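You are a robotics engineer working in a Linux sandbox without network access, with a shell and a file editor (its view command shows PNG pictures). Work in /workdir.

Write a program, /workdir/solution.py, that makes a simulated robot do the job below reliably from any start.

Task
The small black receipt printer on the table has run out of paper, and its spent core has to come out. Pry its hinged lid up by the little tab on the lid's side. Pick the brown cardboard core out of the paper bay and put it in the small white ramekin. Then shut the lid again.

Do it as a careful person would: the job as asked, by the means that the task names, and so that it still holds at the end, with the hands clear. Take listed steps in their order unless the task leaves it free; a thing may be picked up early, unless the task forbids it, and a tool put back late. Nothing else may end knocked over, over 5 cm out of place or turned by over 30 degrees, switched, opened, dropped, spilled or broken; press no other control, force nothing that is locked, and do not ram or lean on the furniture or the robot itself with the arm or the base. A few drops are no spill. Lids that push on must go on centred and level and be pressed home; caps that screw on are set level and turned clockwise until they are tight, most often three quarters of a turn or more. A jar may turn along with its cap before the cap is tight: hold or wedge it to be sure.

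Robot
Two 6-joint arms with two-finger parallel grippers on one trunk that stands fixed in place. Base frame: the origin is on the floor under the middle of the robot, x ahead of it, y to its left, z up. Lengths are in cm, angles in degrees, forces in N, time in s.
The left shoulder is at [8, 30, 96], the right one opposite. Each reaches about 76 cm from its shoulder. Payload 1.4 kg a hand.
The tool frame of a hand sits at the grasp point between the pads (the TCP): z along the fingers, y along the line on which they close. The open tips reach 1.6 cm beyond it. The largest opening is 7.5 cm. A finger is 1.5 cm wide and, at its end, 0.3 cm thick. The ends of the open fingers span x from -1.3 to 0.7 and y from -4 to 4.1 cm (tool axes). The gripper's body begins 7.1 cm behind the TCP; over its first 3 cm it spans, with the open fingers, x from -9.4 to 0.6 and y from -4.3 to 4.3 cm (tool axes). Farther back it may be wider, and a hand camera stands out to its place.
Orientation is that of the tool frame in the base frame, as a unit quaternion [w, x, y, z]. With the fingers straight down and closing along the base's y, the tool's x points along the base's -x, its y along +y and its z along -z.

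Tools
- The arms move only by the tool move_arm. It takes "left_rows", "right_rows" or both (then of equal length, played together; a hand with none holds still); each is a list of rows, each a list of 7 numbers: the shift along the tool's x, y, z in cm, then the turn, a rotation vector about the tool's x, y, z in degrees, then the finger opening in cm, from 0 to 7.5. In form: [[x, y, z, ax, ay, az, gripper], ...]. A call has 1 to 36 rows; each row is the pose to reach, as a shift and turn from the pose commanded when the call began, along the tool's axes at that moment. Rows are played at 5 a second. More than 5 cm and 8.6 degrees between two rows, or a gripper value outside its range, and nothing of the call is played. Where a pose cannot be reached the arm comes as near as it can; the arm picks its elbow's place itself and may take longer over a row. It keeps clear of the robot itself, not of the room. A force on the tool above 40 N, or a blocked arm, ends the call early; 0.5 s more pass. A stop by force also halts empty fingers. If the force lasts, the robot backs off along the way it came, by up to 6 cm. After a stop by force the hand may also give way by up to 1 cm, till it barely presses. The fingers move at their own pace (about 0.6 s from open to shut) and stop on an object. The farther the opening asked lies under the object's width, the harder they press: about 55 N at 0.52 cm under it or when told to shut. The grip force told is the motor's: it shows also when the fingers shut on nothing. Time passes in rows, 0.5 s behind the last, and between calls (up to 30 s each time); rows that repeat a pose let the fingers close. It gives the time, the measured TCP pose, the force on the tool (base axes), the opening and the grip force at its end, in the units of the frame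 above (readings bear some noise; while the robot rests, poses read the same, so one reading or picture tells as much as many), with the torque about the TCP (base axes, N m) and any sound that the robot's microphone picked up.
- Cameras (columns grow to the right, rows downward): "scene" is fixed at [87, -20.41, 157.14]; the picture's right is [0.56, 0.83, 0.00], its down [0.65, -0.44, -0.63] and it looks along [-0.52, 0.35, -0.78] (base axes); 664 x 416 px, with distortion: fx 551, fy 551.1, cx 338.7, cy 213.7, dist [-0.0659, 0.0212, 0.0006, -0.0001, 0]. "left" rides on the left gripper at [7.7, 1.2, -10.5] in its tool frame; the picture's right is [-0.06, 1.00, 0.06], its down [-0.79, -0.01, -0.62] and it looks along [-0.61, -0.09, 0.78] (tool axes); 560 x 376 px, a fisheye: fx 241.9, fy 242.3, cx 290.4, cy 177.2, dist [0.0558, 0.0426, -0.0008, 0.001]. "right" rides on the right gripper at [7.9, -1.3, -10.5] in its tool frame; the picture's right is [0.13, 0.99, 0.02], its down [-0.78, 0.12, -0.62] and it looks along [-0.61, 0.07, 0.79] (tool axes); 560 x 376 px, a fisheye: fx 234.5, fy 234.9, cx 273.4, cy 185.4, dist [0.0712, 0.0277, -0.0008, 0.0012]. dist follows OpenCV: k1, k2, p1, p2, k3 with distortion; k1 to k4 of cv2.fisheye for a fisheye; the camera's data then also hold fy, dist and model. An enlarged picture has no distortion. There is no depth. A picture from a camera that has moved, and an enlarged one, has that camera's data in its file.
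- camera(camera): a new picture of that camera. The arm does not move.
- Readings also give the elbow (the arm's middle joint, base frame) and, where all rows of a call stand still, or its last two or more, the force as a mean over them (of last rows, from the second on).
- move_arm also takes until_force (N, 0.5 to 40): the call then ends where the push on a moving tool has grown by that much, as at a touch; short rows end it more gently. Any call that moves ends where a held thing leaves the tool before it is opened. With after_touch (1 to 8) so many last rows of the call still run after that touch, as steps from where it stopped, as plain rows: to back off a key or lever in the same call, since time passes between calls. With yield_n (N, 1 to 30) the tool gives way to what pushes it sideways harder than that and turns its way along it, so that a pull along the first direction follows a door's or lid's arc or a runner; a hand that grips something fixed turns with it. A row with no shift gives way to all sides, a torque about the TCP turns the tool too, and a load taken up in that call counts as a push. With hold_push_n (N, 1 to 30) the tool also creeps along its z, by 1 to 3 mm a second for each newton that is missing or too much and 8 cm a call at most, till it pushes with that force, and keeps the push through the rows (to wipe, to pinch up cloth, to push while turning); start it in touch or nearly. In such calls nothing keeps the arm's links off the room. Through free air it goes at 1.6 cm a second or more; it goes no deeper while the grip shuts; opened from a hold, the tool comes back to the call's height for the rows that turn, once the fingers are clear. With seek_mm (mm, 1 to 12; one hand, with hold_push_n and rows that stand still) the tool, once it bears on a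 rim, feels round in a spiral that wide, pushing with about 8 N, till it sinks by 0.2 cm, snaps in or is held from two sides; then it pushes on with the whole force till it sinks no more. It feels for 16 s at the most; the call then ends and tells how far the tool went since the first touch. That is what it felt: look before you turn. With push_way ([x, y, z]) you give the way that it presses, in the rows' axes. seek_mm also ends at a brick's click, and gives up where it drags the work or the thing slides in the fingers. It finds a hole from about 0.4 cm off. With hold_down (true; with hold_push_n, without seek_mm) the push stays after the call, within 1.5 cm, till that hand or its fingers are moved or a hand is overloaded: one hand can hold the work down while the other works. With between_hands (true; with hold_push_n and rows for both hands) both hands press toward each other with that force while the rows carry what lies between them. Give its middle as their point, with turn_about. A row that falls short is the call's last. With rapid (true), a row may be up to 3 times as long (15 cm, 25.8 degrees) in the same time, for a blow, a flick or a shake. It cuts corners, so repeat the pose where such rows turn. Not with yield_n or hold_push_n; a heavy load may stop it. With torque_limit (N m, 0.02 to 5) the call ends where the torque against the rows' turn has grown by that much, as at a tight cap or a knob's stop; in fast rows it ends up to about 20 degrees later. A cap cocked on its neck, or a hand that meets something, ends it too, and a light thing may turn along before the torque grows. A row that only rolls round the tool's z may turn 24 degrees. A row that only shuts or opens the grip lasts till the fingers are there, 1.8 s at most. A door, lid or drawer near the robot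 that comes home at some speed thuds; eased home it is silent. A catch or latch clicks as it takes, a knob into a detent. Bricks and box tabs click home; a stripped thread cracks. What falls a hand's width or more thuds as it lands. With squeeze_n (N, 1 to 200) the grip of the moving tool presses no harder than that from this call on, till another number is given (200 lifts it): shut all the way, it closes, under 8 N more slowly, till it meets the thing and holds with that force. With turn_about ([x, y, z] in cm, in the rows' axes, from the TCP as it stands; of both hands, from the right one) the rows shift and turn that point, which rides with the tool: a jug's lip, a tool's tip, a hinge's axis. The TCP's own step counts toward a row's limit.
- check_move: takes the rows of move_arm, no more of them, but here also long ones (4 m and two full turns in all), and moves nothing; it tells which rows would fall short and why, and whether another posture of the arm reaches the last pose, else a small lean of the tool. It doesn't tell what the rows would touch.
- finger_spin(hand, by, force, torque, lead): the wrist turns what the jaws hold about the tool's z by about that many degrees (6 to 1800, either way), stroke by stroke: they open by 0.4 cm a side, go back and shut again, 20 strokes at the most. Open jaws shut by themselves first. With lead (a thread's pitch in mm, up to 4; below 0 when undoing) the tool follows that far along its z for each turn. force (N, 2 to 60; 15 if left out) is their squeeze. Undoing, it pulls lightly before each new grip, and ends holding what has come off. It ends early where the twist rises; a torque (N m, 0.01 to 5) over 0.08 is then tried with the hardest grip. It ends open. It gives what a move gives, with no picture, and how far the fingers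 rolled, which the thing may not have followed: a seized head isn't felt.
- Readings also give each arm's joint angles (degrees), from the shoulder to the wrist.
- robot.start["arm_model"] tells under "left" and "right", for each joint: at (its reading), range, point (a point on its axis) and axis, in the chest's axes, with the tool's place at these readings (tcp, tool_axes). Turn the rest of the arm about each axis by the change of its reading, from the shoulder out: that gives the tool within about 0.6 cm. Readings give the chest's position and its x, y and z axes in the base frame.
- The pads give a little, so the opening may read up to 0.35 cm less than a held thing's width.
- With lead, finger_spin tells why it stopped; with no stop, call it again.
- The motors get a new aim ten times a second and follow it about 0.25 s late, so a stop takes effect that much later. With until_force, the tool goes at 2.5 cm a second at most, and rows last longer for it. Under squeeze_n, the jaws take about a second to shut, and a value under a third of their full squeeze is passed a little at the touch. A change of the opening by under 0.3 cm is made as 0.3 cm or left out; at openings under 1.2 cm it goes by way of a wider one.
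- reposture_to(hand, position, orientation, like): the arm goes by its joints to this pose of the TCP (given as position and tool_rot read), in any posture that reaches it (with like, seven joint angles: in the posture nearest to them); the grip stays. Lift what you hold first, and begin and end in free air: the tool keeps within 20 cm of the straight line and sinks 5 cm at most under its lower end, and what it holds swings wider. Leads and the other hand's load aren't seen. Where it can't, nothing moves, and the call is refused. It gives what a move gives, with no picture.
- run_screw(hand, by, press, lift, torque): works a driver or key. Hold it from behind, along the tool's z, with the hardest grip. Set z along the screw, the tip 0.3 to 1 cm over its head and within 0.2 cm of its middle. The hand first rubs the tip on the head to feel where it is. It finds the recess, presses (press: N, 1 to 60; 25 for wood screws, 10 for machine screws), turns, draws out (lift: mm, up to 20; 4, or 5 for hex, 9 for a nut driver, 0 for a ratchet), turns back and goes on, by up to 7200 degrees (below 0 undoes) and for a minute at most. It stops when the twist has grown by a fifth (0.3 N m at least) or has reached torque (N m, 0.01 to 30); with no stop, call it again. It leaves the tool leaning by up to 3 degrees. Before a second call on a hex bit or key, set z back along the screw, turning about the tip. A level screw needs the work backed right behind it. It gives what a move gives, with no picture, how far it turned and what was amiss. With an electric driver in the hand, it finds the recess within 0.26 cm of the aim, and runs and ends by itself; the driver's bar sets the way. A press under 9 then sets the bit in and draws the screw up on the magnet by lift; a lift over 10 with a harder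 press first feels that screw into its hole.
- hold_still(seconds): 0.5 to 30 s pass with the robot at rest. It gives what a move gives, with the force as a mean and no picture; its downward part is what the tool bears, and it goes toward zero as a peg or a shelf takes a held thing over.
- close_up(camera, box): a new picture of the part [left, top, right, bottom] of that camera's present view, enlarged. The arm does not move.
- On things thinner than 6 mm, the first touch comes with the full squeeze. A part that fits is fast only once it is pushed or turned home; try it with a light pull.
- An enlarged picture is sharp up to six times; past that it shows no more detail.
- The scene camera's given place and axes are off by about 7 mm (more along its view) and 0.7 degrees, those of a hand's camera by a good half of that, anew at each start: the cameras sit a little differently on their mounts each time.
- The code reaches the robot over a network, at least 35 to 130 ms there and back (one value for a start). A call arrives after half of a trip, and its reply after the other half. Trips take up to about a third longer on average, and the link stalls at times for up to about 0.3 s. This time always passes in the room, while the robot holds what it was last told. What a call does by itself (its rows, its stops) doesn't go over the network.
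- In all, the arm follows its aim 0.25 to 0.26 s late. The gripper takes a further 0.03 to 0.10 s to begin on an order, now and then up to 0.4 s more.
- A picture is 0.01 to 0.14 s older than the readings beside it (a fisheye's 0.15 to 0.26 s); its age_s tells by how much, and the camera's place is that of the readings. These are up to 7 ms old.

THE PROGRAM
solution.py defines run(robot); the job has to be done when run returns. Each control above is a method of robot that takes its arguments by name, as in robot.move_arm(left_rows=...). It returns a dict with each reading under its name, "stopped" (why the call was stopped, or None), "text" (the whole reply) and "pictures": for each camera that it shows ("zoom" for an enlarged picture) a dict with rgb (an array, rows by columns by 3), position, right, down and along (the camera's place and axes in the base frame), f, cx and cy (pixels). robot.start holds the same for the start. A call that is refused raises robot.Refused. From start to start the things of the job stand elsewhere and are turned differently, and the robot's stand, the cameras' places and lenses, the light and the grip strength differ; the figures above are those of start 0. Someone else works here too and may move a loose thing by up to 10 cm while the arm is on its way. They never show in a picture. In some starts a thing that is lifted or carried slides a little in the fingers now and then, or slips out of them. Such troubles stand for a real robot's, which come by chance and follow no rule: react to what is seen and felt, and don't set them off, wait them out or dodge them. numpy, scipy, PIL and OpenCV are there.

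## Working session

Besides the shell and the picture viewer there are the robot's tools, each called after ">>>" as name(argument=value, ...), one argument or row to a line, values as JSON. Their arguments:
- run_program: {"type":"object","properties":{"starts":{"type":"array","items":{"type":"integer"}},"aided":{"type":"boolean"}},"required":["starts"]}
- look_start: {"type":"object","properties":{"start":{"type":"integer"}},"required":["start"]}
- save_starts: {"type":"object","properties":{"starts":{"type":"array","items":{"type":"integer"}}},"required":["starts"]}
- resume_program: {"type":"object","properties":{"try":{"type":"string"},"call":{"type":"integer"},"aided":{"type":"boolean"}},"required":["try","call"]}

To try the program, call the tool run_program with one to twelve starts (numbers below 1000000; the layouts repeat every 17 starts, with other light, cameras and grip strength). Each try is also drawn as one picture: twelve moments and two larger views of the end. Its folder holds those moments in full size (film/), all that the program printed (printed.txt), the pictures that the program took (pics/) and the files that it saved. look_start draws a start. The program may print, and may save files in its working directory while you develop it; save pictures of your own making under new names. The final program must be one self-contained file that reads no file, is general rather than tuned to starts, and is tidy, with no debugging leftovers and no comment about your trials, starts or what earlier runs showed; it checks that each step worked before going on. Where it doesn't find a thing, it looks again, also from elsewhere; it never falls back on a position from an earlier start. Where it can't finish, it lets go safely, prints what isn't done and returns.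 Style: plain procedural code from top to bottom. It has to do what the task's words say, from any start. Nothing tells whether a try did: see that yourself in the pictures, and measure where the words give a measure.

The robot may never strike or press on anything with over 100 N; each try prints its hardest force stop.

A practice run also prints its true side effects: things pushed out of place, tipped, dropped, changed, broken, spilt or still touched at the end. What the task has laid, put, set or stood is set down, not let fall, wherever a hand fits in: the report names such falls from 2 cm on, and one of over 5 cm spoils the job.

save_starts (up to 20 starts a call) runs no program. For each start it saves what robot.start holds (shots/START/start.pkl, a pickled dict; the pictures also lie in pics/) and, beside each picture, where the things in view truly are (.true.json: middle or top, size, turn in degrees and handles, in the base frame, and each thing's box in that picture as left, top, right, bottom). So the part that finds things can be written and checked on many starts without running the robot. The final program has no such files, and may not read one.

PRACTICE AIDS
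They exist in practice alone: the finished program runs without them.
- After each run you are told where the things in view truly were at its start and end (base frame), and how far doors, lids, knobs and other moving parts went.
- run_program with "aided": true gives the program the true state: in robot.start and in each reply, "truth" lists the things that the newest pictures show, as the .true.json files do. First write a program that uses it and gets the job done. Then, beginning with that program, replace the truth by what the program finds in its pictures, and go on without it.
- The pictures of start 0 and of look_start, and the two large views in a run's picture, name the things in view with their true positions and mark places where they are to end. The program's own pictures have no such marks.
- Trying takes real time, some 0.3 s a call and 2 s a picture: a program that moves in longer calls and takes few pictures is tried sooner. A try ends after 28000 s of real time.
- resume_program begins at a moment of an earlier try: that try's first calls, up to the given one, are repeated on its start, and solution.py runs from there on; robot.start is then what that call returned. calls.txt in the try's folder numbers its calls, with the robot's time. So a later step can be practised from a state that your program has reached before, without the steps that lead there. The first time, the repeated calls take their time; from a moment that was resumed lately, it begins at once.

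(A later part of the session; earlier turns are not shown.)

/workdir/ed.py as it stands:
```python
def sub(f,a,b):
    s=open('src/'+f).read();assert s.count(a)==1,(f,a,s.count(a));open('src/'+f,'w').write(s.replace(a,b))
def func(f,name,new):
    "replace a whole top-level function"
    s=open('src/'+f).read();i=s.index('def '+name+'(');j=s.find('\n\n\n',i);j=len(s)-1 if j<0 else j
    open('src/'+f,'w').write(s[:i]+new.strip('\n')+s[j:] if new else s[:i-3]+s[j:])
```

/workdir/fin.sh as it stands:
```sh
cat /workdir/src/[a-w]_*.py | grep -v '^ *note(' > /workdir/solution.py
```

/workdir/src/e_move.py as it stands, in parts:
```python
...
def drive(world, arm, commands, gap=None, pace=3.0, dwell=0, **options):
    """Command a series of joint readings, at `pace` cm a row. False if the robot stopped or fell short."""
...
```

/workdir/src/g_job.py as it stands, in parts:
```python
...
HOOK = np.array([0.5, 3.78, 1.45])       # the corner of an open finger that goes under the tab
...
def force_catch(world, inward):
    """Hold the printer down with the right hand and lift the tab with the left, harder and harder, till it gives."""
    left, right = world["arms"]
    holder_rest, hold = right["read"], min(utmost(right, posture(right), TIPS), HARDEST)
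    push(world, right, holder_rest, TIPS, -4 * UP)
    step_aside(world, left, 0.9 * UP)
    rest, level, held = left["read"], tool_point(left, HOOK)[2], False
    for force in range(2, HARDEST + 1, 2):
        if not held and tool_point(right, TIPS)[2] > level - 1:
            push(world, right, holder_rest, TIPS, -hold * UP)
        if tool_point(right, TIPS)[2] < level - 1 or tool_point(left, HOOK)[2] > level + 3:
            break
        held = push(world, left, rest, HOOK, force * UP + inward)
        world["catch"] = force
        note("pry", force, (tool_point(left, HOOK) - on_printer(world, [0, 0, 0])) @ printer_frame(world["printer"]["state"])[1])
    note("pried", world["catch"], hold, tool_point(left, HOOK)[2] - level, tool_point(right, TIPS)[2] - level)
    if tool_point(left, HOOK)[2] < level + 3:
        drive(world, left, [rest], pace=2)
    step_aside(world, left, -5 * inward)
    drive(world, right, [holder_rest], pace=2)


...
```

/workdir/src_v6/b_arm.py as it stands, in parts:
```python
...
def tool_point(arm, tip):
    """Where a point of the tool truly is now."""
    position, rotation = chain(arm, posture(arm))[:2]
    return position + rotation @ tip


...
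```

>>> run_program(
  starts=[510,544,555,561,572,550,548,557],
  aided=true,
)

```text
start 510: the program ran to its end; ended at 91 s after 57 calls; force stops 1, the hardest at 40 N; side effects: none; picture: runs/028_start510/film.png
truly, at the start (base frame, cm): receipt printer lid middle [63.5, 0.2, 85.7], turned to -0.0 degrees (shut 0.0, open 95.0); ramekin middle [42.4, 5.0, 76.9], turned 175.0 degrees; napkin middle [25.1, 12.1, 74.7], its own corners [[23.4, 23.4, 74.7], [14.9, 16.6, 74.7], [27.1, 1.1, 74.7], [35.5, 7.9, 74.7]], 100% lying open; receipt printer feed button middle [54.0, -7.7, 81.6], slid to -0.0 (shut 0.0, open 0.2); receipt printer middle [61.1, -1.8, 80.6], turned -50.0 degrees; napkin middle [67.3, 42.7, 74.7], its own corners [[65.5, 54.0, 74.7], [57.1, 47.2, 74.7], [69.3, 31.7, 74.7], [77.7, 38.5, 74.7]], 100% lying open; fork middle [68.4, 44.0, 74.9], turned -138.0 degrees; table lantern middle [77.4, 18.4, 81.3], turned -140.0 degrees; receipt printer cord middle [73.4, -3.2, 76.4]
truly, at the end (base frame, cm): receipt printer lid middle [66.0, 1.7, 90.1], turned to 53.2 degrees (shut 0.0, open 95.0); spent roll core middle [63.5, -0.3, 79.7], turned -141.0 degrees; ramekin middle [42.4, 5.0, 76.9], turned 175.0 degrees; receipt printer feed button middle [53.9, -8.0, 81.6], slid to -0.0 (shut 0.0, open 0.2); receipt printer middle [61.2, -2.2, 80.5], turned -51.0 degrees; receipt printer cord middle [73.5, -3.8, 76.4]; receipt printer plug middle [79.4, -6.5, 76.9], turned -140.0 degrees; fork middle [80.0, -4.2, 74.9], turned 40.0 degrees; napkin middle [80.7, -3.2, 74.7], its own corners [[82.5, -14.5, 74.7], [90.9, -7.7, 74.7], [78.7, 7.8, 74.7], [70.3, 1.0, 74.7]], 100% lying open; table lantern middle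 [77.4, 18.4, 81.3], turned -140.0 degrees; napkin middle [25.1, 12.1, 74.7], its own corners [[23.4, 23.4, 74.7], [14.9, 16.6, 74.7], [27.1, 1.1, 74.7], [35.5, 7.9, 74.7]], 100% lying open
truly, parts that move: receipt printer lid turns from 0 (shut) to 95 (open) degrees: -0 at the start, -0 to 53.3 on the way, 53.2 at the end; receipt printer feed button slides from 0 (shut) to 2 (open) mm: -0 at the start, -0 to -0 on the way, -0 at the end

start 544: the program ran to its end; ended at 83 s after 56 calls; force stops 0; side effects: none; picture: runs/028_start544/film.png
truly, at the start (base frame, cm): receipt printer lid middle [63.5, 0.2, 85.7], turned to -0.0 degrees (shut 0.0, open 95.0); spent roll core middle [63.4, 0.1, 79.7], turned -140.0 degrees; ramekin middle [42.4, 5.0, 76.9], turned 175.0 degrees; napkin middle [25.1, 12.1, 74.7], its own corners [[23.4, 23.4, 74.7], [14.9, 16.6, 74.7], [27.1, 1.1, 74.7], [35.5, 7.9, 74.7]], 100% lying open; receipt printer feed button middle [54.0, -7.7, 81.6], slid to -0.0 (shut 0.0, open 0.2); napkin middle [67.3, 42.7, 74.7], its own corners [[65.5, 54.0, 74.7], [57.1, 47.2, 74.7], [69.3, 31.7, 74.7], [77.7, 38.5, 74.7]], 100% lying open; receipt printer middle [61.1, -1.8, 80.6], turned -50.0 degrees; fork middle [68.4, 44.0, 74.9], turned -138.0 degrees; table lantern middle [77.4, 18.4, 81.3], turned -140.0 degrees
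truly, at the end (base frame, cm): receipt printer lid middle [66.2, 1.8, 90.2], turned to 54.1 degrees (shut 0.0, open 95.0); spent roll core middle [63.6, -0.3, 79.7], turned -142.0 degrees; ramekin middle [42.4, 5.0, 76.9], turned 175.0 degrees; receipt printer feed button middle [53.9, -7.8, 81.6], slid to -0.0 (shut 0.0, open 0.2); receipt printer middle [61.2, -2.2, 80.5], turned -52.0 degrees; receipt printer plug middle [79.4, -6.6, 76.9], turned -140.0 degrees; fork middle [80.0, -4.2, 74.9], turned 40.0 degrees; napkin middle [80.7, -3.2, 74.7], its own corners [[82.5, -14.5, 74.7], [90.9, -7.7, 74.7], [78.7, 7.8, 74.7], [70.3, 1.0, 74.7]], 100% lying open; table lantern middle [77.4, 18.4, 81.3], turned -140.0 degrees; napkin middle [25.1, 12.1, 74.7], its own corners [[23.4, 23.4, 74.7], [14.9, 16.6, 74.7], [27.1, 1.1, 74.7], [35.5, 7.9, 74.7]], 100% lying open
truly, parts that move: receipt printer lid turns from 0 (shut) to 95 (open) degrees: -0 at the start, -0 to 54.2 on the way, 54.1 at the end; receipt printer feed button slides from 0 (shut) to 2 (open) mm: -0 at the start, -0 to -0 on the way, -0 at the end

start 555: the program ran to its end; ended at 84 s after 53 calls; force stops 0; side effects: none; picture: runs/028_start555/film.png
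truly, at the start (base frame, cm): receipt printer lid middle [64.1, 1.3, 86.5], turned to -0.0 degrees (shut 0.0, open 95.0); ramekin middle [48.2, 8.0, 77.5], turned -53.0 degrees; napkin middle [25.5, 11.9, 75.6], its own corners [[23.3, 23.2, 75.6], [15.1, 16.2, 75.6], [27.7, 1.0, 75.6], [36.0, 8.1, 75.6]], 100% lying open; receipt printer feed button middle [54.9, -7.0, 82.5], slid to -0.0 (shut 0.0, open 0.2); napkin middle [66.7, 43.8, 75.6], its own corners [[64.5, 55.1, 75.6], [56.3, 48.1, 75.6], [68.9, 32.9, 75.6], [77.2, 40.0, 75.6]], 100% lying open; receipt printer middle [61.8, -0.8, 81.4], turned -49.0 degrees; fork middle [67.7, 45.2, 75.8], turned -136.0 degrees; table lantern middle [77.5, 19.9, 82.2], turned -138.0 degrees
truly, at the end (base frame, cm): receipt printer lid middle [66.0, 2.5, 90.5], turned to 44.9 degrees (shut 0.0, open 95.0); spent roll core middle [64.2, 0.9, 80.2], turned -140.0 degrees; ramekin middle [48.2, 8.0, 77.5], turned -53.0 degrees; receipt printer feed button middle [54.8, -7.0, 82.5], slid to -0.0 (shut 0.0, open 0.2); receipt printer middle [61.9, -1.1, 81.4], turned -50.0 degrees; receipt printer plug middle [80.1, -4.9, 77.7], turned -139.0 degrees; table lantern middle [77.5, 19.9, 82.2], turned -138.0 degrees; fork middle [80.8, -2.6, 75.8], turned 42.0 degrees; napkin middle [81.4, -1.6, 75.6], its own corners [[83.6, -12.9, 75.6], [91.8, -5.8, 75.6], [79.2, 9.3, 75.6], [70.9, 2.3, 75.6]], 100% lying open; napkin middle [25.5, 11.9, 75.6], its own corners [[23.3, 23.2, 75.6], [15.1, 16.2, 75.6], [27.7, 1.0, 75.6], [36.0, 8.1, 75.6]], 100% lying open; napkin middle [66.7, 43.8, 75.6], its own corners [[64.5, 55.1, 75.6], [56.3, 48.1, 75.6], [68.9, 32.9, 75.6], [77.2, 40.0, 75.6]], 100% lying open; fork middle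 [67.7, 45.2, 75.8], turned -136.0 degrees
truly, parts that move: receipt printer lid turns from 0 (shut) to 95 (open) degrees: -0 at the start, -0 to 45 on the way, 44.9 at the end; receipt printer feed button slides from 0 (shut) to 2 (open) mm: -0 at the start, -0 to -0 on the way, -0 at the end

start 561: the program ran to its end; ended at 81 s after 56 calls; force stops 0; side effects: none; picture: runs/028_start561/film.png
truly, at the start (base frame, cm): receipt printer lid middle [63.5, 0.2, 85.7], turned to -0.0 degrees (shut 0.0, open 95.0); spent roll core middle [63.4, 0.1, 79.7], turned -140.0 degrees; ramekin middle [42.4, 5.0, 76.9], turned 175.0 degrees; napkin middle [25.1, 12.1, 74.7], its own corners [[23.4, 23.4, 74.7], [14.9, 16.6, 74.7], [27.1, 1.1, 74.7], [35.5, 7.9, 74.7]], 100% lying open; receipt printer feed button middle [54.0, -7.7, 81.6], slid to -0.0 (shut 0.0, open 0.2); napkin middle [67.3, 42.7, 74.7], its own corners [[65.5, 54.0, 74.7], [57.1, 47.2, 74.7], [69.3, 31.7, 74.7], [77.7, 38.5, 74.7]], 100% lying open; receipt printer middle [61.1, -1.8, 80.6], turned -50.0 degrees; fork middle [68.4, 44.0, 74.9], turned -138.0 degrees; table lantern middle [77.4, 18.4, 81.3], turned -140.0 degrees; receipt printer cord middle [73.4, -3.2, 76.4]
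truly, at the end (base frame, cm): receipt printer lid middle [64.7, 3.2, 90.3], turned to 55.1 degrees (shut 0.0, open 95.0); spent roll core middle [62.4, 0.7, 79.7], turned -134.0 degrees; ramekin middle [42.4, 5.0, 76.9], turned 175.0 degrees; receipt printer feed button middle [53.8, -8.0, 81.6], slid to -0.0 (shut 0.0, open 0.2); receipt printer middle [60.3, -1.4, 80.6], turned -45.0 degrees; receipt printer cord middle [72.9, -1.7, 76.4]; receipt printer plug middle [78.4, -4.8, 76.9], turned -145.0 degrees; table lantern middle [77.4, 18.4, 81.3], turned -140.0 degrees; fork middle [80.0, -4.2, 74.9], turned 40.0 degrees; napkin middle [80.7, -3.2, 74.7], its own corners [[82.5, -14.5, 74.7], [90.9, -7.7, 74.7], [78.7, 7.8, 74.7], [70.3, 1.0, 74.7]], 100% lying open; napkin middle [25.1, 12.1, 74.7], its own corners [[23.4, 23.4, 74.7], [14.9, 16.6, 74.7], [27.1, 1.1, 74.7], [35.5, 7.9, 74.7]], 100% lying open; napkin middle [67.3, 42.7, 74.7], its own corners [[65.5, 54.0, 74.7], [57.1, 47.2, 74.7], [69.3, 31.7, 74.7], [77.7, 38.5, 74.7]], 100% lying open; fork middle [68.4, 44.0, 74.9], turned -138.0 degrees
truly, parts that move: receipt printer lid turns from 0 (shut) to 95 (open) degrees: -0 at the start, -0 to 55.8 on the way, 55.1 at the end; receipt printer feed button slides from 0 (shut) to 2 (open) mm: -0 at the start, -0 to -0 on the way, -0 at the end

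start 572: the program ran to its end; ended at 81 s after 54 calls; force stops 0; side effects: none; picture: runs/028_start572/film.png
truly, at the start (base frame, cm): receipt printer lid middle [64.1, 1.3, 86.5], turned to -0.0 degrees (shut 0.0, open 95.0); ramekin middle [48.2, 8.0, 77.5], turned -53.0 degrees; napkin middle [25.5, 11.9, 75.6], its own corners [[23.3, 23.2, 75.6], [15.1, 16.2, 75.6], [27.7, 1.0, 75.6], [36.0, 8.1, 75.6]], 100% lying open; receipt printer feed button middle [54.9, -7.0, 82.5], slid to -0.0 (shut 0.0, open 0.2); napkin middle [66.7, 43.8, 75.6], its own corners [[64.5, 55.1, 75.6], [56.3, 48.1, 75.6], [68.9, 32.9, 75.6], [77.2, 40.0, 75.6]], 100% lying open; receipt printer middle [61.8, -0.8, 81.4], turned -49.0 degrees; fork middle [67.7, 45.2, 75.8], turned -136.0 degrees; table lantern middle [77.5, 19.9, 82.2], turned -138.0 degrees
truly, at the end (base frame, cm): receipt printer lid middle [65.7, 3.5, 91.0], turned to 52.0 degrees (shut 0.0, open 95.0); spent roll core middle [63.5, 1.3, 80.2], turned -136.0 degrees; ramekin middle [48.2, 8.0, 77.5], turned -53.0 degrees; receipt printer feed button middle [54.7, -7.2, 82.5], slid to -0.0 (shut 0.0, open 0.2); receipt printer middle [61.4, -0.8, 81.4], turned -46.0 degrees; receipt printer cord middle [74.1, -1.4, 77.2]; receipt printer plug middle [79.8, -4.5, 77.7], turned -143.0 degrees; table lantern middle [77.5, 19.9, 82.2], turned -138.0 degrees; fork middle [80.8, -2.6, 75.8], turned 42.0 degrees; napkin middle [81.4, -1.6, 75.6], its own corners [[83.6, -12.9, 75.6], [91.8, -5.8, 75.6], [79.2, 9.3, 75.6], [70.9, 2.3, 75.5]], 100% lying open; napkin middle [25.5, 11.9, 75.6], its own corners [[23.3, 23.2, 75.6], [15.1, 16.2, 75.6], [27.7, 1.0, 75.6], [36.0, 8.1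, 75.6]], 100% lying open; napkin middle [66.7, 43.8, 75.6], its own corners [[64.5, 55.1, 75.6], [56.3, 48.1, 75.6], [68.9, 32.9, 75.6], [77.2, 40.0, 75.6]], 100% lying open; fork middle [67.7, 45.2, 75.8], turned -136.0 degrees
truly, parts that move: receipt printer lid turns from 0 (shut) to 95 (open) degrees: -0 at the start, -0 to 52.1 on the way, 52 at the end; receipt printer feed button slides from 0 (shut) to 2 (open) mm: -0 at the start, -0 to -0 on the way, -0 at the end

start 550: the program ran to its end; ended at 85 s after 54 calls; force stops 0; side effects: none; picture: runs/028_start550/film.png
truly, at the start (base frame, cm): receipt printer lid middle [60.4, -13.1, 86.2], turned to -0.0 degrees (shut 0.0, open 95.0); spent roll core middle [60.2, -13.1, 80.4], turned 176.0 degrees; ramekin middle [57.5, -0.4, 77.2], turned -11.0 degrees; napkin middle [40.9, 21.9, 75.2], its own corners [[47.4, 31.4, 75.2], [36.6, 32.3, 75.2], [34.7, 12.7, 75.2], [45.5, 11.7, 75.2]], 100% lying open; receipt printer feed button middle [48.0, -12.3, 82.1], slid to -0.0 (shut 0.0, open 0.2); receipt printer middle [57.2, -12.9, 81.1], turned -94.0 degrees; receipt printer cord middle [65.2, -22.5, 76.9]; receipt printer plug middle [67.2, -28.6, 77.4], turned 174.0 degrees; fork middle [69.2, -27.8, 75.4], turned -4.0 degrees; napkin middle [70.4, -27.5, 75.2], its own corners [[63.9, -36.9, 75.2], [74.7, -37.9, 75.2], [76.6, -18.2, 75.2], [65.8, -17.3, 75.2]], 100% lying open
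truly, at the end (base frame, cm): receipt printer lid middle [62.6, -13.2, 90.2], turned to 44.2 degrees (shut 0.0, open 95.0); spent roll core middle [60.2, -13.1, 80.3], turned 176.0 degrees; ramekin middle [57.5, -0.4, 77.2], turned -11.0 degrees; receipt printer feed button middle [48.0, -12.3, 82.1], slid to -0.0 (shut 0.0, open 0.2); receipt printer middle [57.2, -12.9, 81.1], turned -94.0 degrees; receipt printer cord middle [65.2, -22.5, 76.9]; receipt printer plug middle [67.2, -28.6, 77.4], turned 174.0 degrees; fork middle [69.2, -27.8, 75.4], turned -4.0 degrees; napkin middle [70.4, -27.5, 75.2], its own corners [[63.9, -36.9, 75.2], [74.7, -37.9, 75.2], [76.6, -18.2, 75.2], [65.8, -17.3, 75.2]], 100% lying open; table lantern middle [83.0, -9.7, 81.8], turned 176.0 degrees; napkin middle [40.9, 21.9, 75.2], its own corners [[47.4, 31.4, 75.2], [36.6, 32.3, 75.2], [34.7, 12.7, 75.2], [45.5, 11.7, 75.2]], 100% lying open; napkin middle [92.5, 14.9, 75.2], its own corners [[99.1, 24.3, 75.2], [88.3, 25.3, 75.2], [86.3, 5.6, 75.2], [97.1, 4.6, 75.2]], 100% lying open
truly, parts that move: receipt printer lid turns from 0 (shut) to 95 (open) degrees: -0 at the start, -0 to 44.2 on the way, 44.2 at the end; receipt printer feed button slides from 0 (shut) to 2 (open) mm: -0 at the start, -0 to -0 on the way, -0 at the end

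start 548: the program ran to its end; ended at 85 s after 57 calls; force stops 0; side effects: none; picture: runs/028_start548/film.png
truly, at the start (base frame, cm): receipt printer lid middle [63.5, -12.3, 85.1], turned to -0.0 degrees (shut 0.0, open 95.0); spent roll core middle [63.3, -12.4, 79.0], turned -178.0 degrees; ramekin middle [49.2, -0.7, 76.1], turned 41.0 degrees; napkin middle [40.6, 20.6, 74.1], its own corners [[46.2, 30.6, 74.1], [35.3, 30.5, 74.1], [35.4, 10.7, 74.1], [46.2, 10.9, 74.1]], 100% lying open; receipt printer feed button middle [51.1, -12.8, 81.0], slid to -0.0 (shut 0.0, open 0.2); receipt printer middle [60.3, -12.5, 80.0], turned -88.0 degrees; receipt printer cord middle [69.2, -21.2, 75.8]; receipt printer plug middle [71.8, -27.0, 76.3], turned 180.0 degrees; fork middle [73.8, -26.0, 74.4], turned 2.0 degrees; napkin middle [75.0, -25.6, 74.1], its own corners [[69.4, -35.7, 74.1], [80.2, -35.5, 74.1], [80.2, -15.8, 74.1], [69.4, -15.9, 74.1]], 100% lying open
truly, at the end (base frame, cm): receipt printer lid middle [66.1, -12.3, 89.4], turned to 48.3 degrees (shut 0.0, open 95.0); spent roll core middle [63.4, -12.4, 79.0], turned -179.0 degrees; ramekin middle [49.2, -0.7, 76.1], turned 41.0 degrees; receipt printer feed button middle [51.1, -12.8, 81.0], slid to -0.0 (shut 0.0, open 0.2); receipt printer middle [60.4, -12.5, 80.0], turned -88.0 degrees; receipt printer plug middle [71.8, -27.0, 76.3], turned 179.0 degrees; napkin middle [75.0, -25.6, 74.1], its own corners [[69.4, -35.7, 74.1], [80.2, -35.5, 74.1], [80.2, -15.8, 74.1], [69.4, -15.9, 74.1]], 100% lying open; table lantern middle [85.7, -6.7, 80.8], turned -178.0 degrees; napkin middle [40.6, 20.6, 74.1], its own corners [[46.2, 30.6, 74.1], [35.3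, 30.5, 74.1], [35.4, 10.7, 74.1], [46.2, 10.9, 74.1]], 100% lying open
truly, parts that move: receipt printer lid turns from 0 (shut) to 95 (open) degrees: -0 at the start, -0 to 48.4 on the way, 48.3 at the end; receipt printer feed button slides from 0 (shut) to 2 (open) mm: -0 at the start, -0 to -0 on the way, -0 at the end

start 557: the program ran to its end; ended at 81 s after 54 calls; force stops 0; side effects: none; picture: runs/028_start557/film.png
truly, at the start (base frame, cm): receipt printer lid middle [59.0, -8.6, 86.8], turned to -0.0 degrees (shut 0.0, open 95.0); spent roll core middle [58.8, -8.6, 80.9], turned 174.0 degrees; ramekin middle [45.9, 11.1, 78.0], turned -135.0 degrees; napkin middle [40.7, 27.1, 75.8], its own corners [[47.5, 36.3, 75.8], [36.8, 37.6, 75.8], [34.2, 18.0, 75.8], [44.9, 16.7, 75.8]], 100% lying open; receipt printer feed button middle [46.6, -7.4, 82.7], slid to -0.0 (shut 0.0, open 0.2); receipt printer middle [55.8, -8.3, 81.7], turned -96.0 degrees; receipt printer plug middle [65.3, -24.3, 78.0], turned 172.0 degrees; receipt printer cord middle [63.5, -18.1, 77.5]; fork middle [67.4, -23.5, 76.0], turned -6.0 degrees; napkin middle [68.6, -23.3, 75.8], its own corners [[61.7, -32.5, 75.8], [72.5, -33.8, 75.8], [75.1, -14.2, 75.8], [64.3, -12.9, 75.8]], 100% lying open
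truly, at the end (base frame, cm): receipt printer lid middle [61.6, -8.8, 91.0], turned to 48.0 degrees (shut 0.0, open 95.0); spent roll core middle [58.8, -8.6, 80.9], turned 174.0 degrees; ramekin middle [45.9, 11.1, 78.0], turned -135.0 degrees; receipt printer feed button middle [46.6, -7.4, 82.7], slid to -0.0 (shut 0.0, open 0.2); receipt printer middle [55.8, -8.3, 81.7], turned -96.0 degrees; receipt printer cord middle [63.5, -18.1, 77.5]; receipt printer plug middle [65.3, -24.3, 78.0], turned 172.0 degrees; fork middle [67.4, -23.5, 76.0], turned -6.0 degrees; napkin middle [68.6, -23.3, 75.8], its own corners [[61.7, -32.5, 75.8], [72.5, -33.8, 75.8], [75.1, -14.2, 75.8], [64.3, -12.9, 75.8]], 100% lying open; table lantern middle [81.7, -5.9, 82.4], turned 174.0 degrees; napkin middle [40.7, 27.1, 75.8], its own corners [[47.5, 36.3, 75.8], [36.8, 37.6, 75.8], [34.2, 18.0, 75.8], [44.9, 16.7, 75.8]], 100% lying open
truly, parts that move: receipt printer lid turns from 0 (shut) to 95 (open) degrees: -0 at the start, -0 to 48.1 on the way, 48 at the end; receipt printer feed button slides from 0 (shut) to 2 (open) mm: -0 at the start, -0 to -0 on the way, -0 at the end
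```

```bash
cd /workdir && cat > pr.sh <<'E'
for d in runs/$1*; do echo $d; grep -E ' pry |pried|aside|after|!!' $d/notes.txt | grep -B3 -A3 pried | grep -v pried | sed -E 's/ +/ /g; s/\[ /[/g; s/, /,/g; s/.* cpu ?[0-9]+//; s/R\[[^]]*\]//; s/printer.*\|//; s/the commanded.*one//' | cut -c1-170; done
E
sh pr.sh 028
```

```text
runs/028_start510
 !! stopped in row 1 (right hand): the force on the tool passed its limit at 40 N (the readings are from after the stop);  [] | P[61.1,-2.2,80.5] -51.0 L43.0  C[63.5,-0.3
 pry 18 [-6.52 -1.44 12.74] | P[61.1,-2.2,80.5] -51.0 L43.0  C[63.5,-0.3,79.7] 0
 pry 20 [-5.65 -1.53 20.47] | P[61.2,-2.2,80.5] -51.0 L53.3  C[63.5,-0.3,79.7] 0
 aside | P[61.2,-2.2,80.5] -51.0 L53.3  C[63.5,-0.3,79.7] 0
 after | P[61.2,-2.2,80.5] -51.0 L53.2  C[63.5,-0.3,79.7] 0
runs/028_start544
 pry 16 [-6.88 -1.97 11.45] | P[61.0,-1.8,80.6] -50.0 L0.2  C[63.3,0.1,79.7] 0
 pry 18 [-6.83 -2.06 11.59] | P[61.0,-1.8,80.6] -50.0 L0.2  C[63.3,0.1,79.7] 0
 pry 20 [-5.57 -0.5 21.41] | P[61.2,-2.2,80.5] -52.0 L54.2  C[63.6,-0.3,79.7] 0
 aside | P[61.2,-2.2,80.5] -52.0 L54.1  C[63.6,-0.3,79.7] 0
 after | P[61.2,-2.2,80.5] -52.0 L54.1  C[63.6,-0.3,79.7] 0
runs/028_start548
 pry 16 [-6.15 -0.8 11.75] | P[60.3,-12.5,80.0] -88.0 L0.1  C[63.3,-12.4,79.0] 0
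 pry 18 [-6.15 -0.83 11.73] | P[60.3,-12.5,80.0] -88.0 L0.2  C[63.3,-12.4,79.0] 0
 pry 20 [-5.91 0.49 25.02] | P[60.4,-12.5,80.0] -88.0 L48.4  C[63.4,-12.4,79.0] 0
 aside | P[60.4,-12.5,80.0] -88.0 L48.4  C[63.4,-12.4,79.0] 0
 after | P[60.4,-12.5,80.0] -88.0 L48.3  C[63.4,-12.4,79.0] 0
runs/028_start550
 pry 10 [-6.39 -0.68 11.29] | P[57.2,-12.9,81.1] -94.0 L0.1  C[60.2,-13.1,80.4] 0
 pry 12 [-6.38 -0.69 11.37] | P[57.2,-12.9,81.1] -94.0 L0.1  C[60.2,-13.1,80.4] 0
 pry 14 [-5.97 0.46 19.67] | P[57.2,-12.9,81.1] -94.0 L44.2  C[60.2,-13.1,80.3] 0
 aside | P[57.2,-12.9,81.1] -94.0 L44.2  C[60.2,-13.1,80.3] 0
 after | P[57.2,-12.9,81.1] -94.0 L44.2  C[60.2,-13.1,80.3] 0
runs/028_start555
 pry 10 [-6.79 -1.83 10.91] | P[61.8,-0.8,81.5] -48.0 L0.1  CNone None
 pry 12 [-6.79 -1.84 10.88] | P[61.8,-0.8,81.5] -48.0 L0.2  CNone None
 pry 14 [-6.29 -0.02 17.55] | P[61.9,-1.1,81.4] -50.0 L44.4  CNone None
 aside | P[61.9,-1.1,81.4] -50.0 L45.0  CNone None
 after | P[61.9,-1.1,81.4] -50.0 L44.9  CNone None
runs/028_start557
 pry 12 [-6.28 -0.63 11.45] | P[55.8,-8.3,81.7] -96.0 L0.1  C[58.8,-8.6,80.9] 0
 pry 14 [-6.27 -0.64 11.57] | P[55.8,-8.3,81.7] -96.0 L0.1  C[58.8,-8.6,80.9] 0
 pry 16 [-5.93 0.95 21.22] | P[55.9,-8.3,81.6] -96.0 L48.1  C[58.8,-8.6,80.9] 0
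 aside | P[55.9,-8.3,81.6] -96.0 L48.1  C[58.8,-8.6,80.9] 0
 after | P[55.8,-8.3,81.7] -96.0 L48.0  C[58.8,-8.6,80.9] 0
runs/028_start561
 pry 16 [-6.63 -1.77 11.56] | P[61.0,-1.8,80.6] -50.0 L0.1  C[63.3,0.1,79.7] 0
 pry 18 [-6.66 -1.69 11.61] | P[61.0,-1.8,80.6] -50.0 L0.2  C[63.3,0.1,79.8] 1
 pry 20 [-6.01 1.35 18.23] | P[60.9,-2.3,81.0] -52.0 L55.8  C[63.2,-0.4,80.3] 3
 aside | P[60.3,-1.4,80.6] -45.0 L55.2  C[62.4,0.8,79.7] 0
 after | P[60.3,-1.4,80.6] -45.0 L55.1  C[62.4,0.7,79.7] 0
runs/028_start572
 pry 12 [-6.64 -1.52 10.95] | P[61.8,-0.8,81.5] -48.0 L0.1  C[64.0,1.2,80.2] 0
 pry 14 [-6.65 -1.56 11.03] | P[61.8,-0.8,81.5] -48.0 L0.2  C[64.0,1.2,80.3] 0
 pry 16 [-6.08 0.68 17.21] | P[61.7,-1.0,81.7] -49.0 L51.9  C[64.0,1.1,80.5] 2
 aside | P[61.4,-0.7,81.4] -46.0 L52.1  C[63.5,1.3,80.2] 0
 after | P[61.4,-0.8,81.4] -46.0 L52.0  C[63.5,1.3,80.2] 0
```

```bash
cd /workdir && python3 - <<'E'
from ed import *
sub('g_job.py','''    if tool_point(left, HOOK)[2] < level + 3:
        drive(world, left, [rest], pace=2)
''','''    drive(world, left, [left["read"] if tool_point(left, HOOK)[2] > level + 3 else rest], pace=2)
''')
E
for d in runs/025*; do grep -A4 SHOVE $d/notes.txt | grep -E 'SHOVE|moved' | head -2 | sed -E 's/ +/ /g; s/.* cpu ?[0-9]+//; s/\|.*//' | tr '\n' ' '; echo; done; cat runs/02[01467]*/notes.txt | grep 'moved?' | sed -E 's/.*moved\? //' | awk '{printf "%.2f %s %s\n", $1/$2, $1,$2}' | sort -n | head -32 | tr '\n' ';'
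```

```text
 !! SHOVE printer [-3.8 2.56 0. ]   moved? 0.06 0.25 [ 3.5 -1.5 0. ]  
 !! SHOVE ramekin [-4.37 3.4 0. ]   moved? -0.07 0.16 [ 4. -3.5 0. ]  
 !! SHOVE ramekin [1.34 6.37 0. ]  
 !! SHOVE printer [-1.99 1.64 0. ]   moved? 0.34 0.44 [ 2.5 -1.5 0. ]  
 !! SHOVE printer [-2.43 0.23 0. ]   moved? 0.15 0.29 [2.5 0. 0. ]  
 !! SHOVE ramekin [-4.72 4.1 0. ]  
 !! SHOVE ramekin [-0.94 3.03 0. ]  
 !! SHOVE ramekin [-6.7 1.82 0. ]  
 !! SHOVE ramekin [-2.92 6.98 0. ]   moved? -0.07 0.16 [ 2.5 -7. 0. ]  
 !! SHOVE printer [0.18 2.64 0. ]   moved? 0.07 0.14 [ 1. -3. 0.]  
0.66 0.29 0.44;0.68 0.28 0.41;0.70 0.31 0.44;0.71 0.30 0.42;0.72 0.31 0.43;0.75 0.30 0.40;0.76 0.26 0.34;0.76 0.31 0.41;0.76 0.32 0.42;0.76 0.32 0.42;0.78 0.25 0.32;0.78 0.32 0.41;0.78 0.32 0.41;0.79 0.33 0.42;0.80 0.24 0.30;0.80 0.33 0.41;0.80 0.35 0.44;0.84 0.26 0.31;0.84 0.27 0.32;0.85 0.22 0.26;0.85 0.23 0.27;0.85 0.34 0.40;0.87 0.34 0.39;0.87 0.35 0.40;0.88 0.36 0.41;0.88 0.36 0.41;0.90 0.28 0.31;0.90 0.37 0.41;0.91 0.43 0.47;0.92 0.35 0.38;0.92 0.35 0.38;0.92 0.36 0.39;
```

```bash
cd /workdir && sh fin.sh && python3 - <<'E'
import ast,builtins,collections
s=open('solution.py').read();t=ast.parse(s)
loads=collections.Counter(n.id for n in ast.walk(t) if isinstance(n,ast.Name) and isinstance(n.ctx,ast.Load))
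top=set()
for n in t.body:
    if isinstance(n,(ast.FunctionDef,ast.ClassDef)): top.add(n.name)
    if isinstance(n,ast.Assign): top|={x.id for x in n.targets}
    if isinstance(n,(ast.Import,ast.ImportFrom)): top|={a.asname or a.name for a in n.names}
print('unused top',[n for n in top if not loads[n]])
for f in t.body:
    if isinstance(f,ast.FunctionDef):
        st={n.id for n in ast.walk(f) if isinstance(n,ast.Name) and isinstance(n.ctx,ast.Store)}|{a.arg for a in ast.walk(f.args) if isinstance(a,ast.arg)}
        ld={n.id for n in ast.walk(f) if isinstance(n,ast.Name) and isinstance(n.ctx,ast.Load)}
        u=st-ld-{'_'};m=ld-st-top-set(dir(builtins));sh=st&top
        if u or m or sh: print(f.name,'unused',u,'missing',m,'shadows',sh)
print(len(s.split('\n')),max(map(len,s.split('\n'))))
E
sed -n '/^def plan_prying/,/^def pry_lid/p' solution.py; grep -n "note\|truth" solution.py
```

```text
unused top ['run']
sample unused set() missing set() shadows {'grid'}
run unused set() missing {'trouble'} shadows set()
1268 120
def plan_prying(world):
    """Postures of the left hand beside and under the tab, and of the right hand above and on the front block.

    When the catch gives, the strained arm springs up; in the posture chosen, it does not spring against the lid's side.
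    """
    left, right = world["arms"]
    origin, axes = printer_frame(world["printer"]["state"])
    ways = combine(range(-35, 86, 5), range(0, 26, 5), [-90])
    rotations = axes @ aim(ways)
    under = origin + [(np.interp(heading, [-35, 0], [-6.9, -6.3]), np.interp(heading, [-35, 35], [-2.2, -0.3]), 9.9)
                      for heading in ways[:, 0]] @ axes.T
    angles = solve(left, under - rotations @ HOOK, rotations)[0]
    p, r = chain(left, angles + strain(left, angles, HOOK, HARDEST / 2 * UP))[:2]
    costs = (((ways - [45, 0, -90]) / 40) ** 2).sum(1) + ((p + r @ HOOK - under) @ axes[:, 0]) ** 2
    stages = [stage(on_printer(world, [-10, -2.5, 9.9]), HOOK, WIDE), stage(under, HOOK, WIDE, lift=HARDEST)]
    prying, = best_plan([plan(world, left, rotations, costs, stages)], "reach the tab")
    left["sweep"] = prying[1] + np.linspace(0, strain(left, prying[1], HOOK, HARDEST * UP), 5)
    plans = []
    for x, cost in ((-3, 0), (-1.5, 0.7), (0.5, 2)):
        spot = on_printer(world, [x, -6.2, BLOCKS[0, 1, 2] + 0.7])
        stages = [stage(spot + 4 * UP, TIPS, NARROW), stage(spot, TIPS, NARROW, 15),
                  stage(spot, TIPS, NARROW, 40, -HARDEST)]
        rotations, costs = pressing_ways(right, spot)
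        plans.append(plan(world, right, rotations, costs + cost, stages))
    left["sweep"] = []
    holding, = best_plan(plans, "hold the printer down")
    return prying, holding


def force_catch(world, inward):
    """Hold the printer down with the right hand and lift the tab with the left, harder and harder, till it gives."""
    left, right = world["arms"]
    holder_rest, hold = right["read"], min(utmost(right, posture(right), TIPS), HARDEST)
    push(world, right, holder_rest, TIPS, -4 * UP)
    step_aside(world, left, 0.9 * UP)
    rest, level, held = left["read"], tool_point(left, HOOK)[2], False
    for force in range(2, HARDEST + 1, 2):
        if not held and tool_point(right, TIPS)[2] > level - 1:
            push(world, right, holder_rest, TIPS, -hold * UP)
        if tool_point(right, TIPS)[2] < level - 1 or tool_point(left, HOOK)[2] > level + 3:
            break
        held = push(world, left, rest, HOOK, force * UP + inward)
        world["catch"] = force
    drive(world, left, [left["read"] if tool_point(left, HOOK)[2] > level + 3 else rest], pace=2)
    step_aside(world, left, -5 * inward)
    drive(world, right, [holder_rest], pace=2)


def pry_lid(world):
```

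```bash
cd /workdir && cat fin.sh && ls src && grep -n "def sample" -A22 src/c_cam.py && grep -n "def grid" -A8 src/*.py
```

```text
cat /workdir/src/[a-w]_*.py | grep -v '^ *note(' > /workdir/solution.py
a_head.py
b_arm.py
c_cam.py
d_things.py
e_move.py
f_find.py
g_job.py
x1.py
x2.py
x3.py
x4.py
x5.py
x6.py
x7.py
x8.py
x_dev.py
x_fault.py
x_pry.py
xlib.py
xw.py
36:def sample(image, pixels):
37-    """An image's values at any array of pixels; 0 outside it."""
38-    flat = np.clip(pixels, -9, 9999).reshape(-1, 2).astype(np.float32)
39-    grid = np.resize(flat, (len(flat) // 1000 + 1, 1000, 2))
40-    values = cv2.remap(image, grid, None, cv2.INTER_LINEAR).reshape((-1,) + image.shape[2:])
41-    return values[:len(flat)].reshape(pixels.shape[:-1] + image.shape[2:])
42-
43-
44-def look(world, arm):
45-    """A new picture from a hand, with all that is needed to measure in it. clear is 0 where the robot is in the way."""
46-    picture = world["robot"].camera(camera=arm["hand"])["pictures"][arm["hand"]]
47-    view = {"arm": arm, "picture": picture, "read": posture(arm) - arm["offset"], "play": np.zeros(6),
48-            "tone": cv2.GaussianBlur(picture["rgb"] + np.float32(25), (0, 0), 0.7)}
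49-    view["pose"] = camera_pose(view)
50-    clear = view["clear"] = np.zeros(picture["rgb"].shape[:2], np.float32)
51-    rows, columns = np.indices(clear.shape)
52-    clear[4:-4, 4:-4] = np.hypot(columns - picture["cx"], rows - picture["cy"])[4:-4, 4:-4] < 1.12 * picture["f"]
53-    finger = np.array([[1.1, -0.4, 2], [1.1, 0.8, 2], [1.1, 2.4, -4], [1.1, -0.4, -4], [1.1, 3, -7], [-1, -0.4, 2],
54-                       [-9.8, -0.4, -4], [-9.8, 0, -9]]) + [0, arm["gap"] / 2, 0]
55-    for part in (finger, finger * [1, -1, 1], combine((-9.8, 1), (-4.6, 4.6), (-5.6, -12))):
56-        corners = lens(picture, (part - arm["eye"]) @ arm["eye_axes"])
57-        cv2.fillConvexPoly(clear, cv2.convexHull(corners.astype(np.int32)), 0)
58-    other = other_arm(world, arm)
src/a_head.py:77:def grid(reach, step):
src/a_head.py-78-    line = step * np.arange(-round(reach / step), round(reach / step) + 1)
src/a_head.py-79-    return combine(line, line, [0])
src/a_head.py-80-
```

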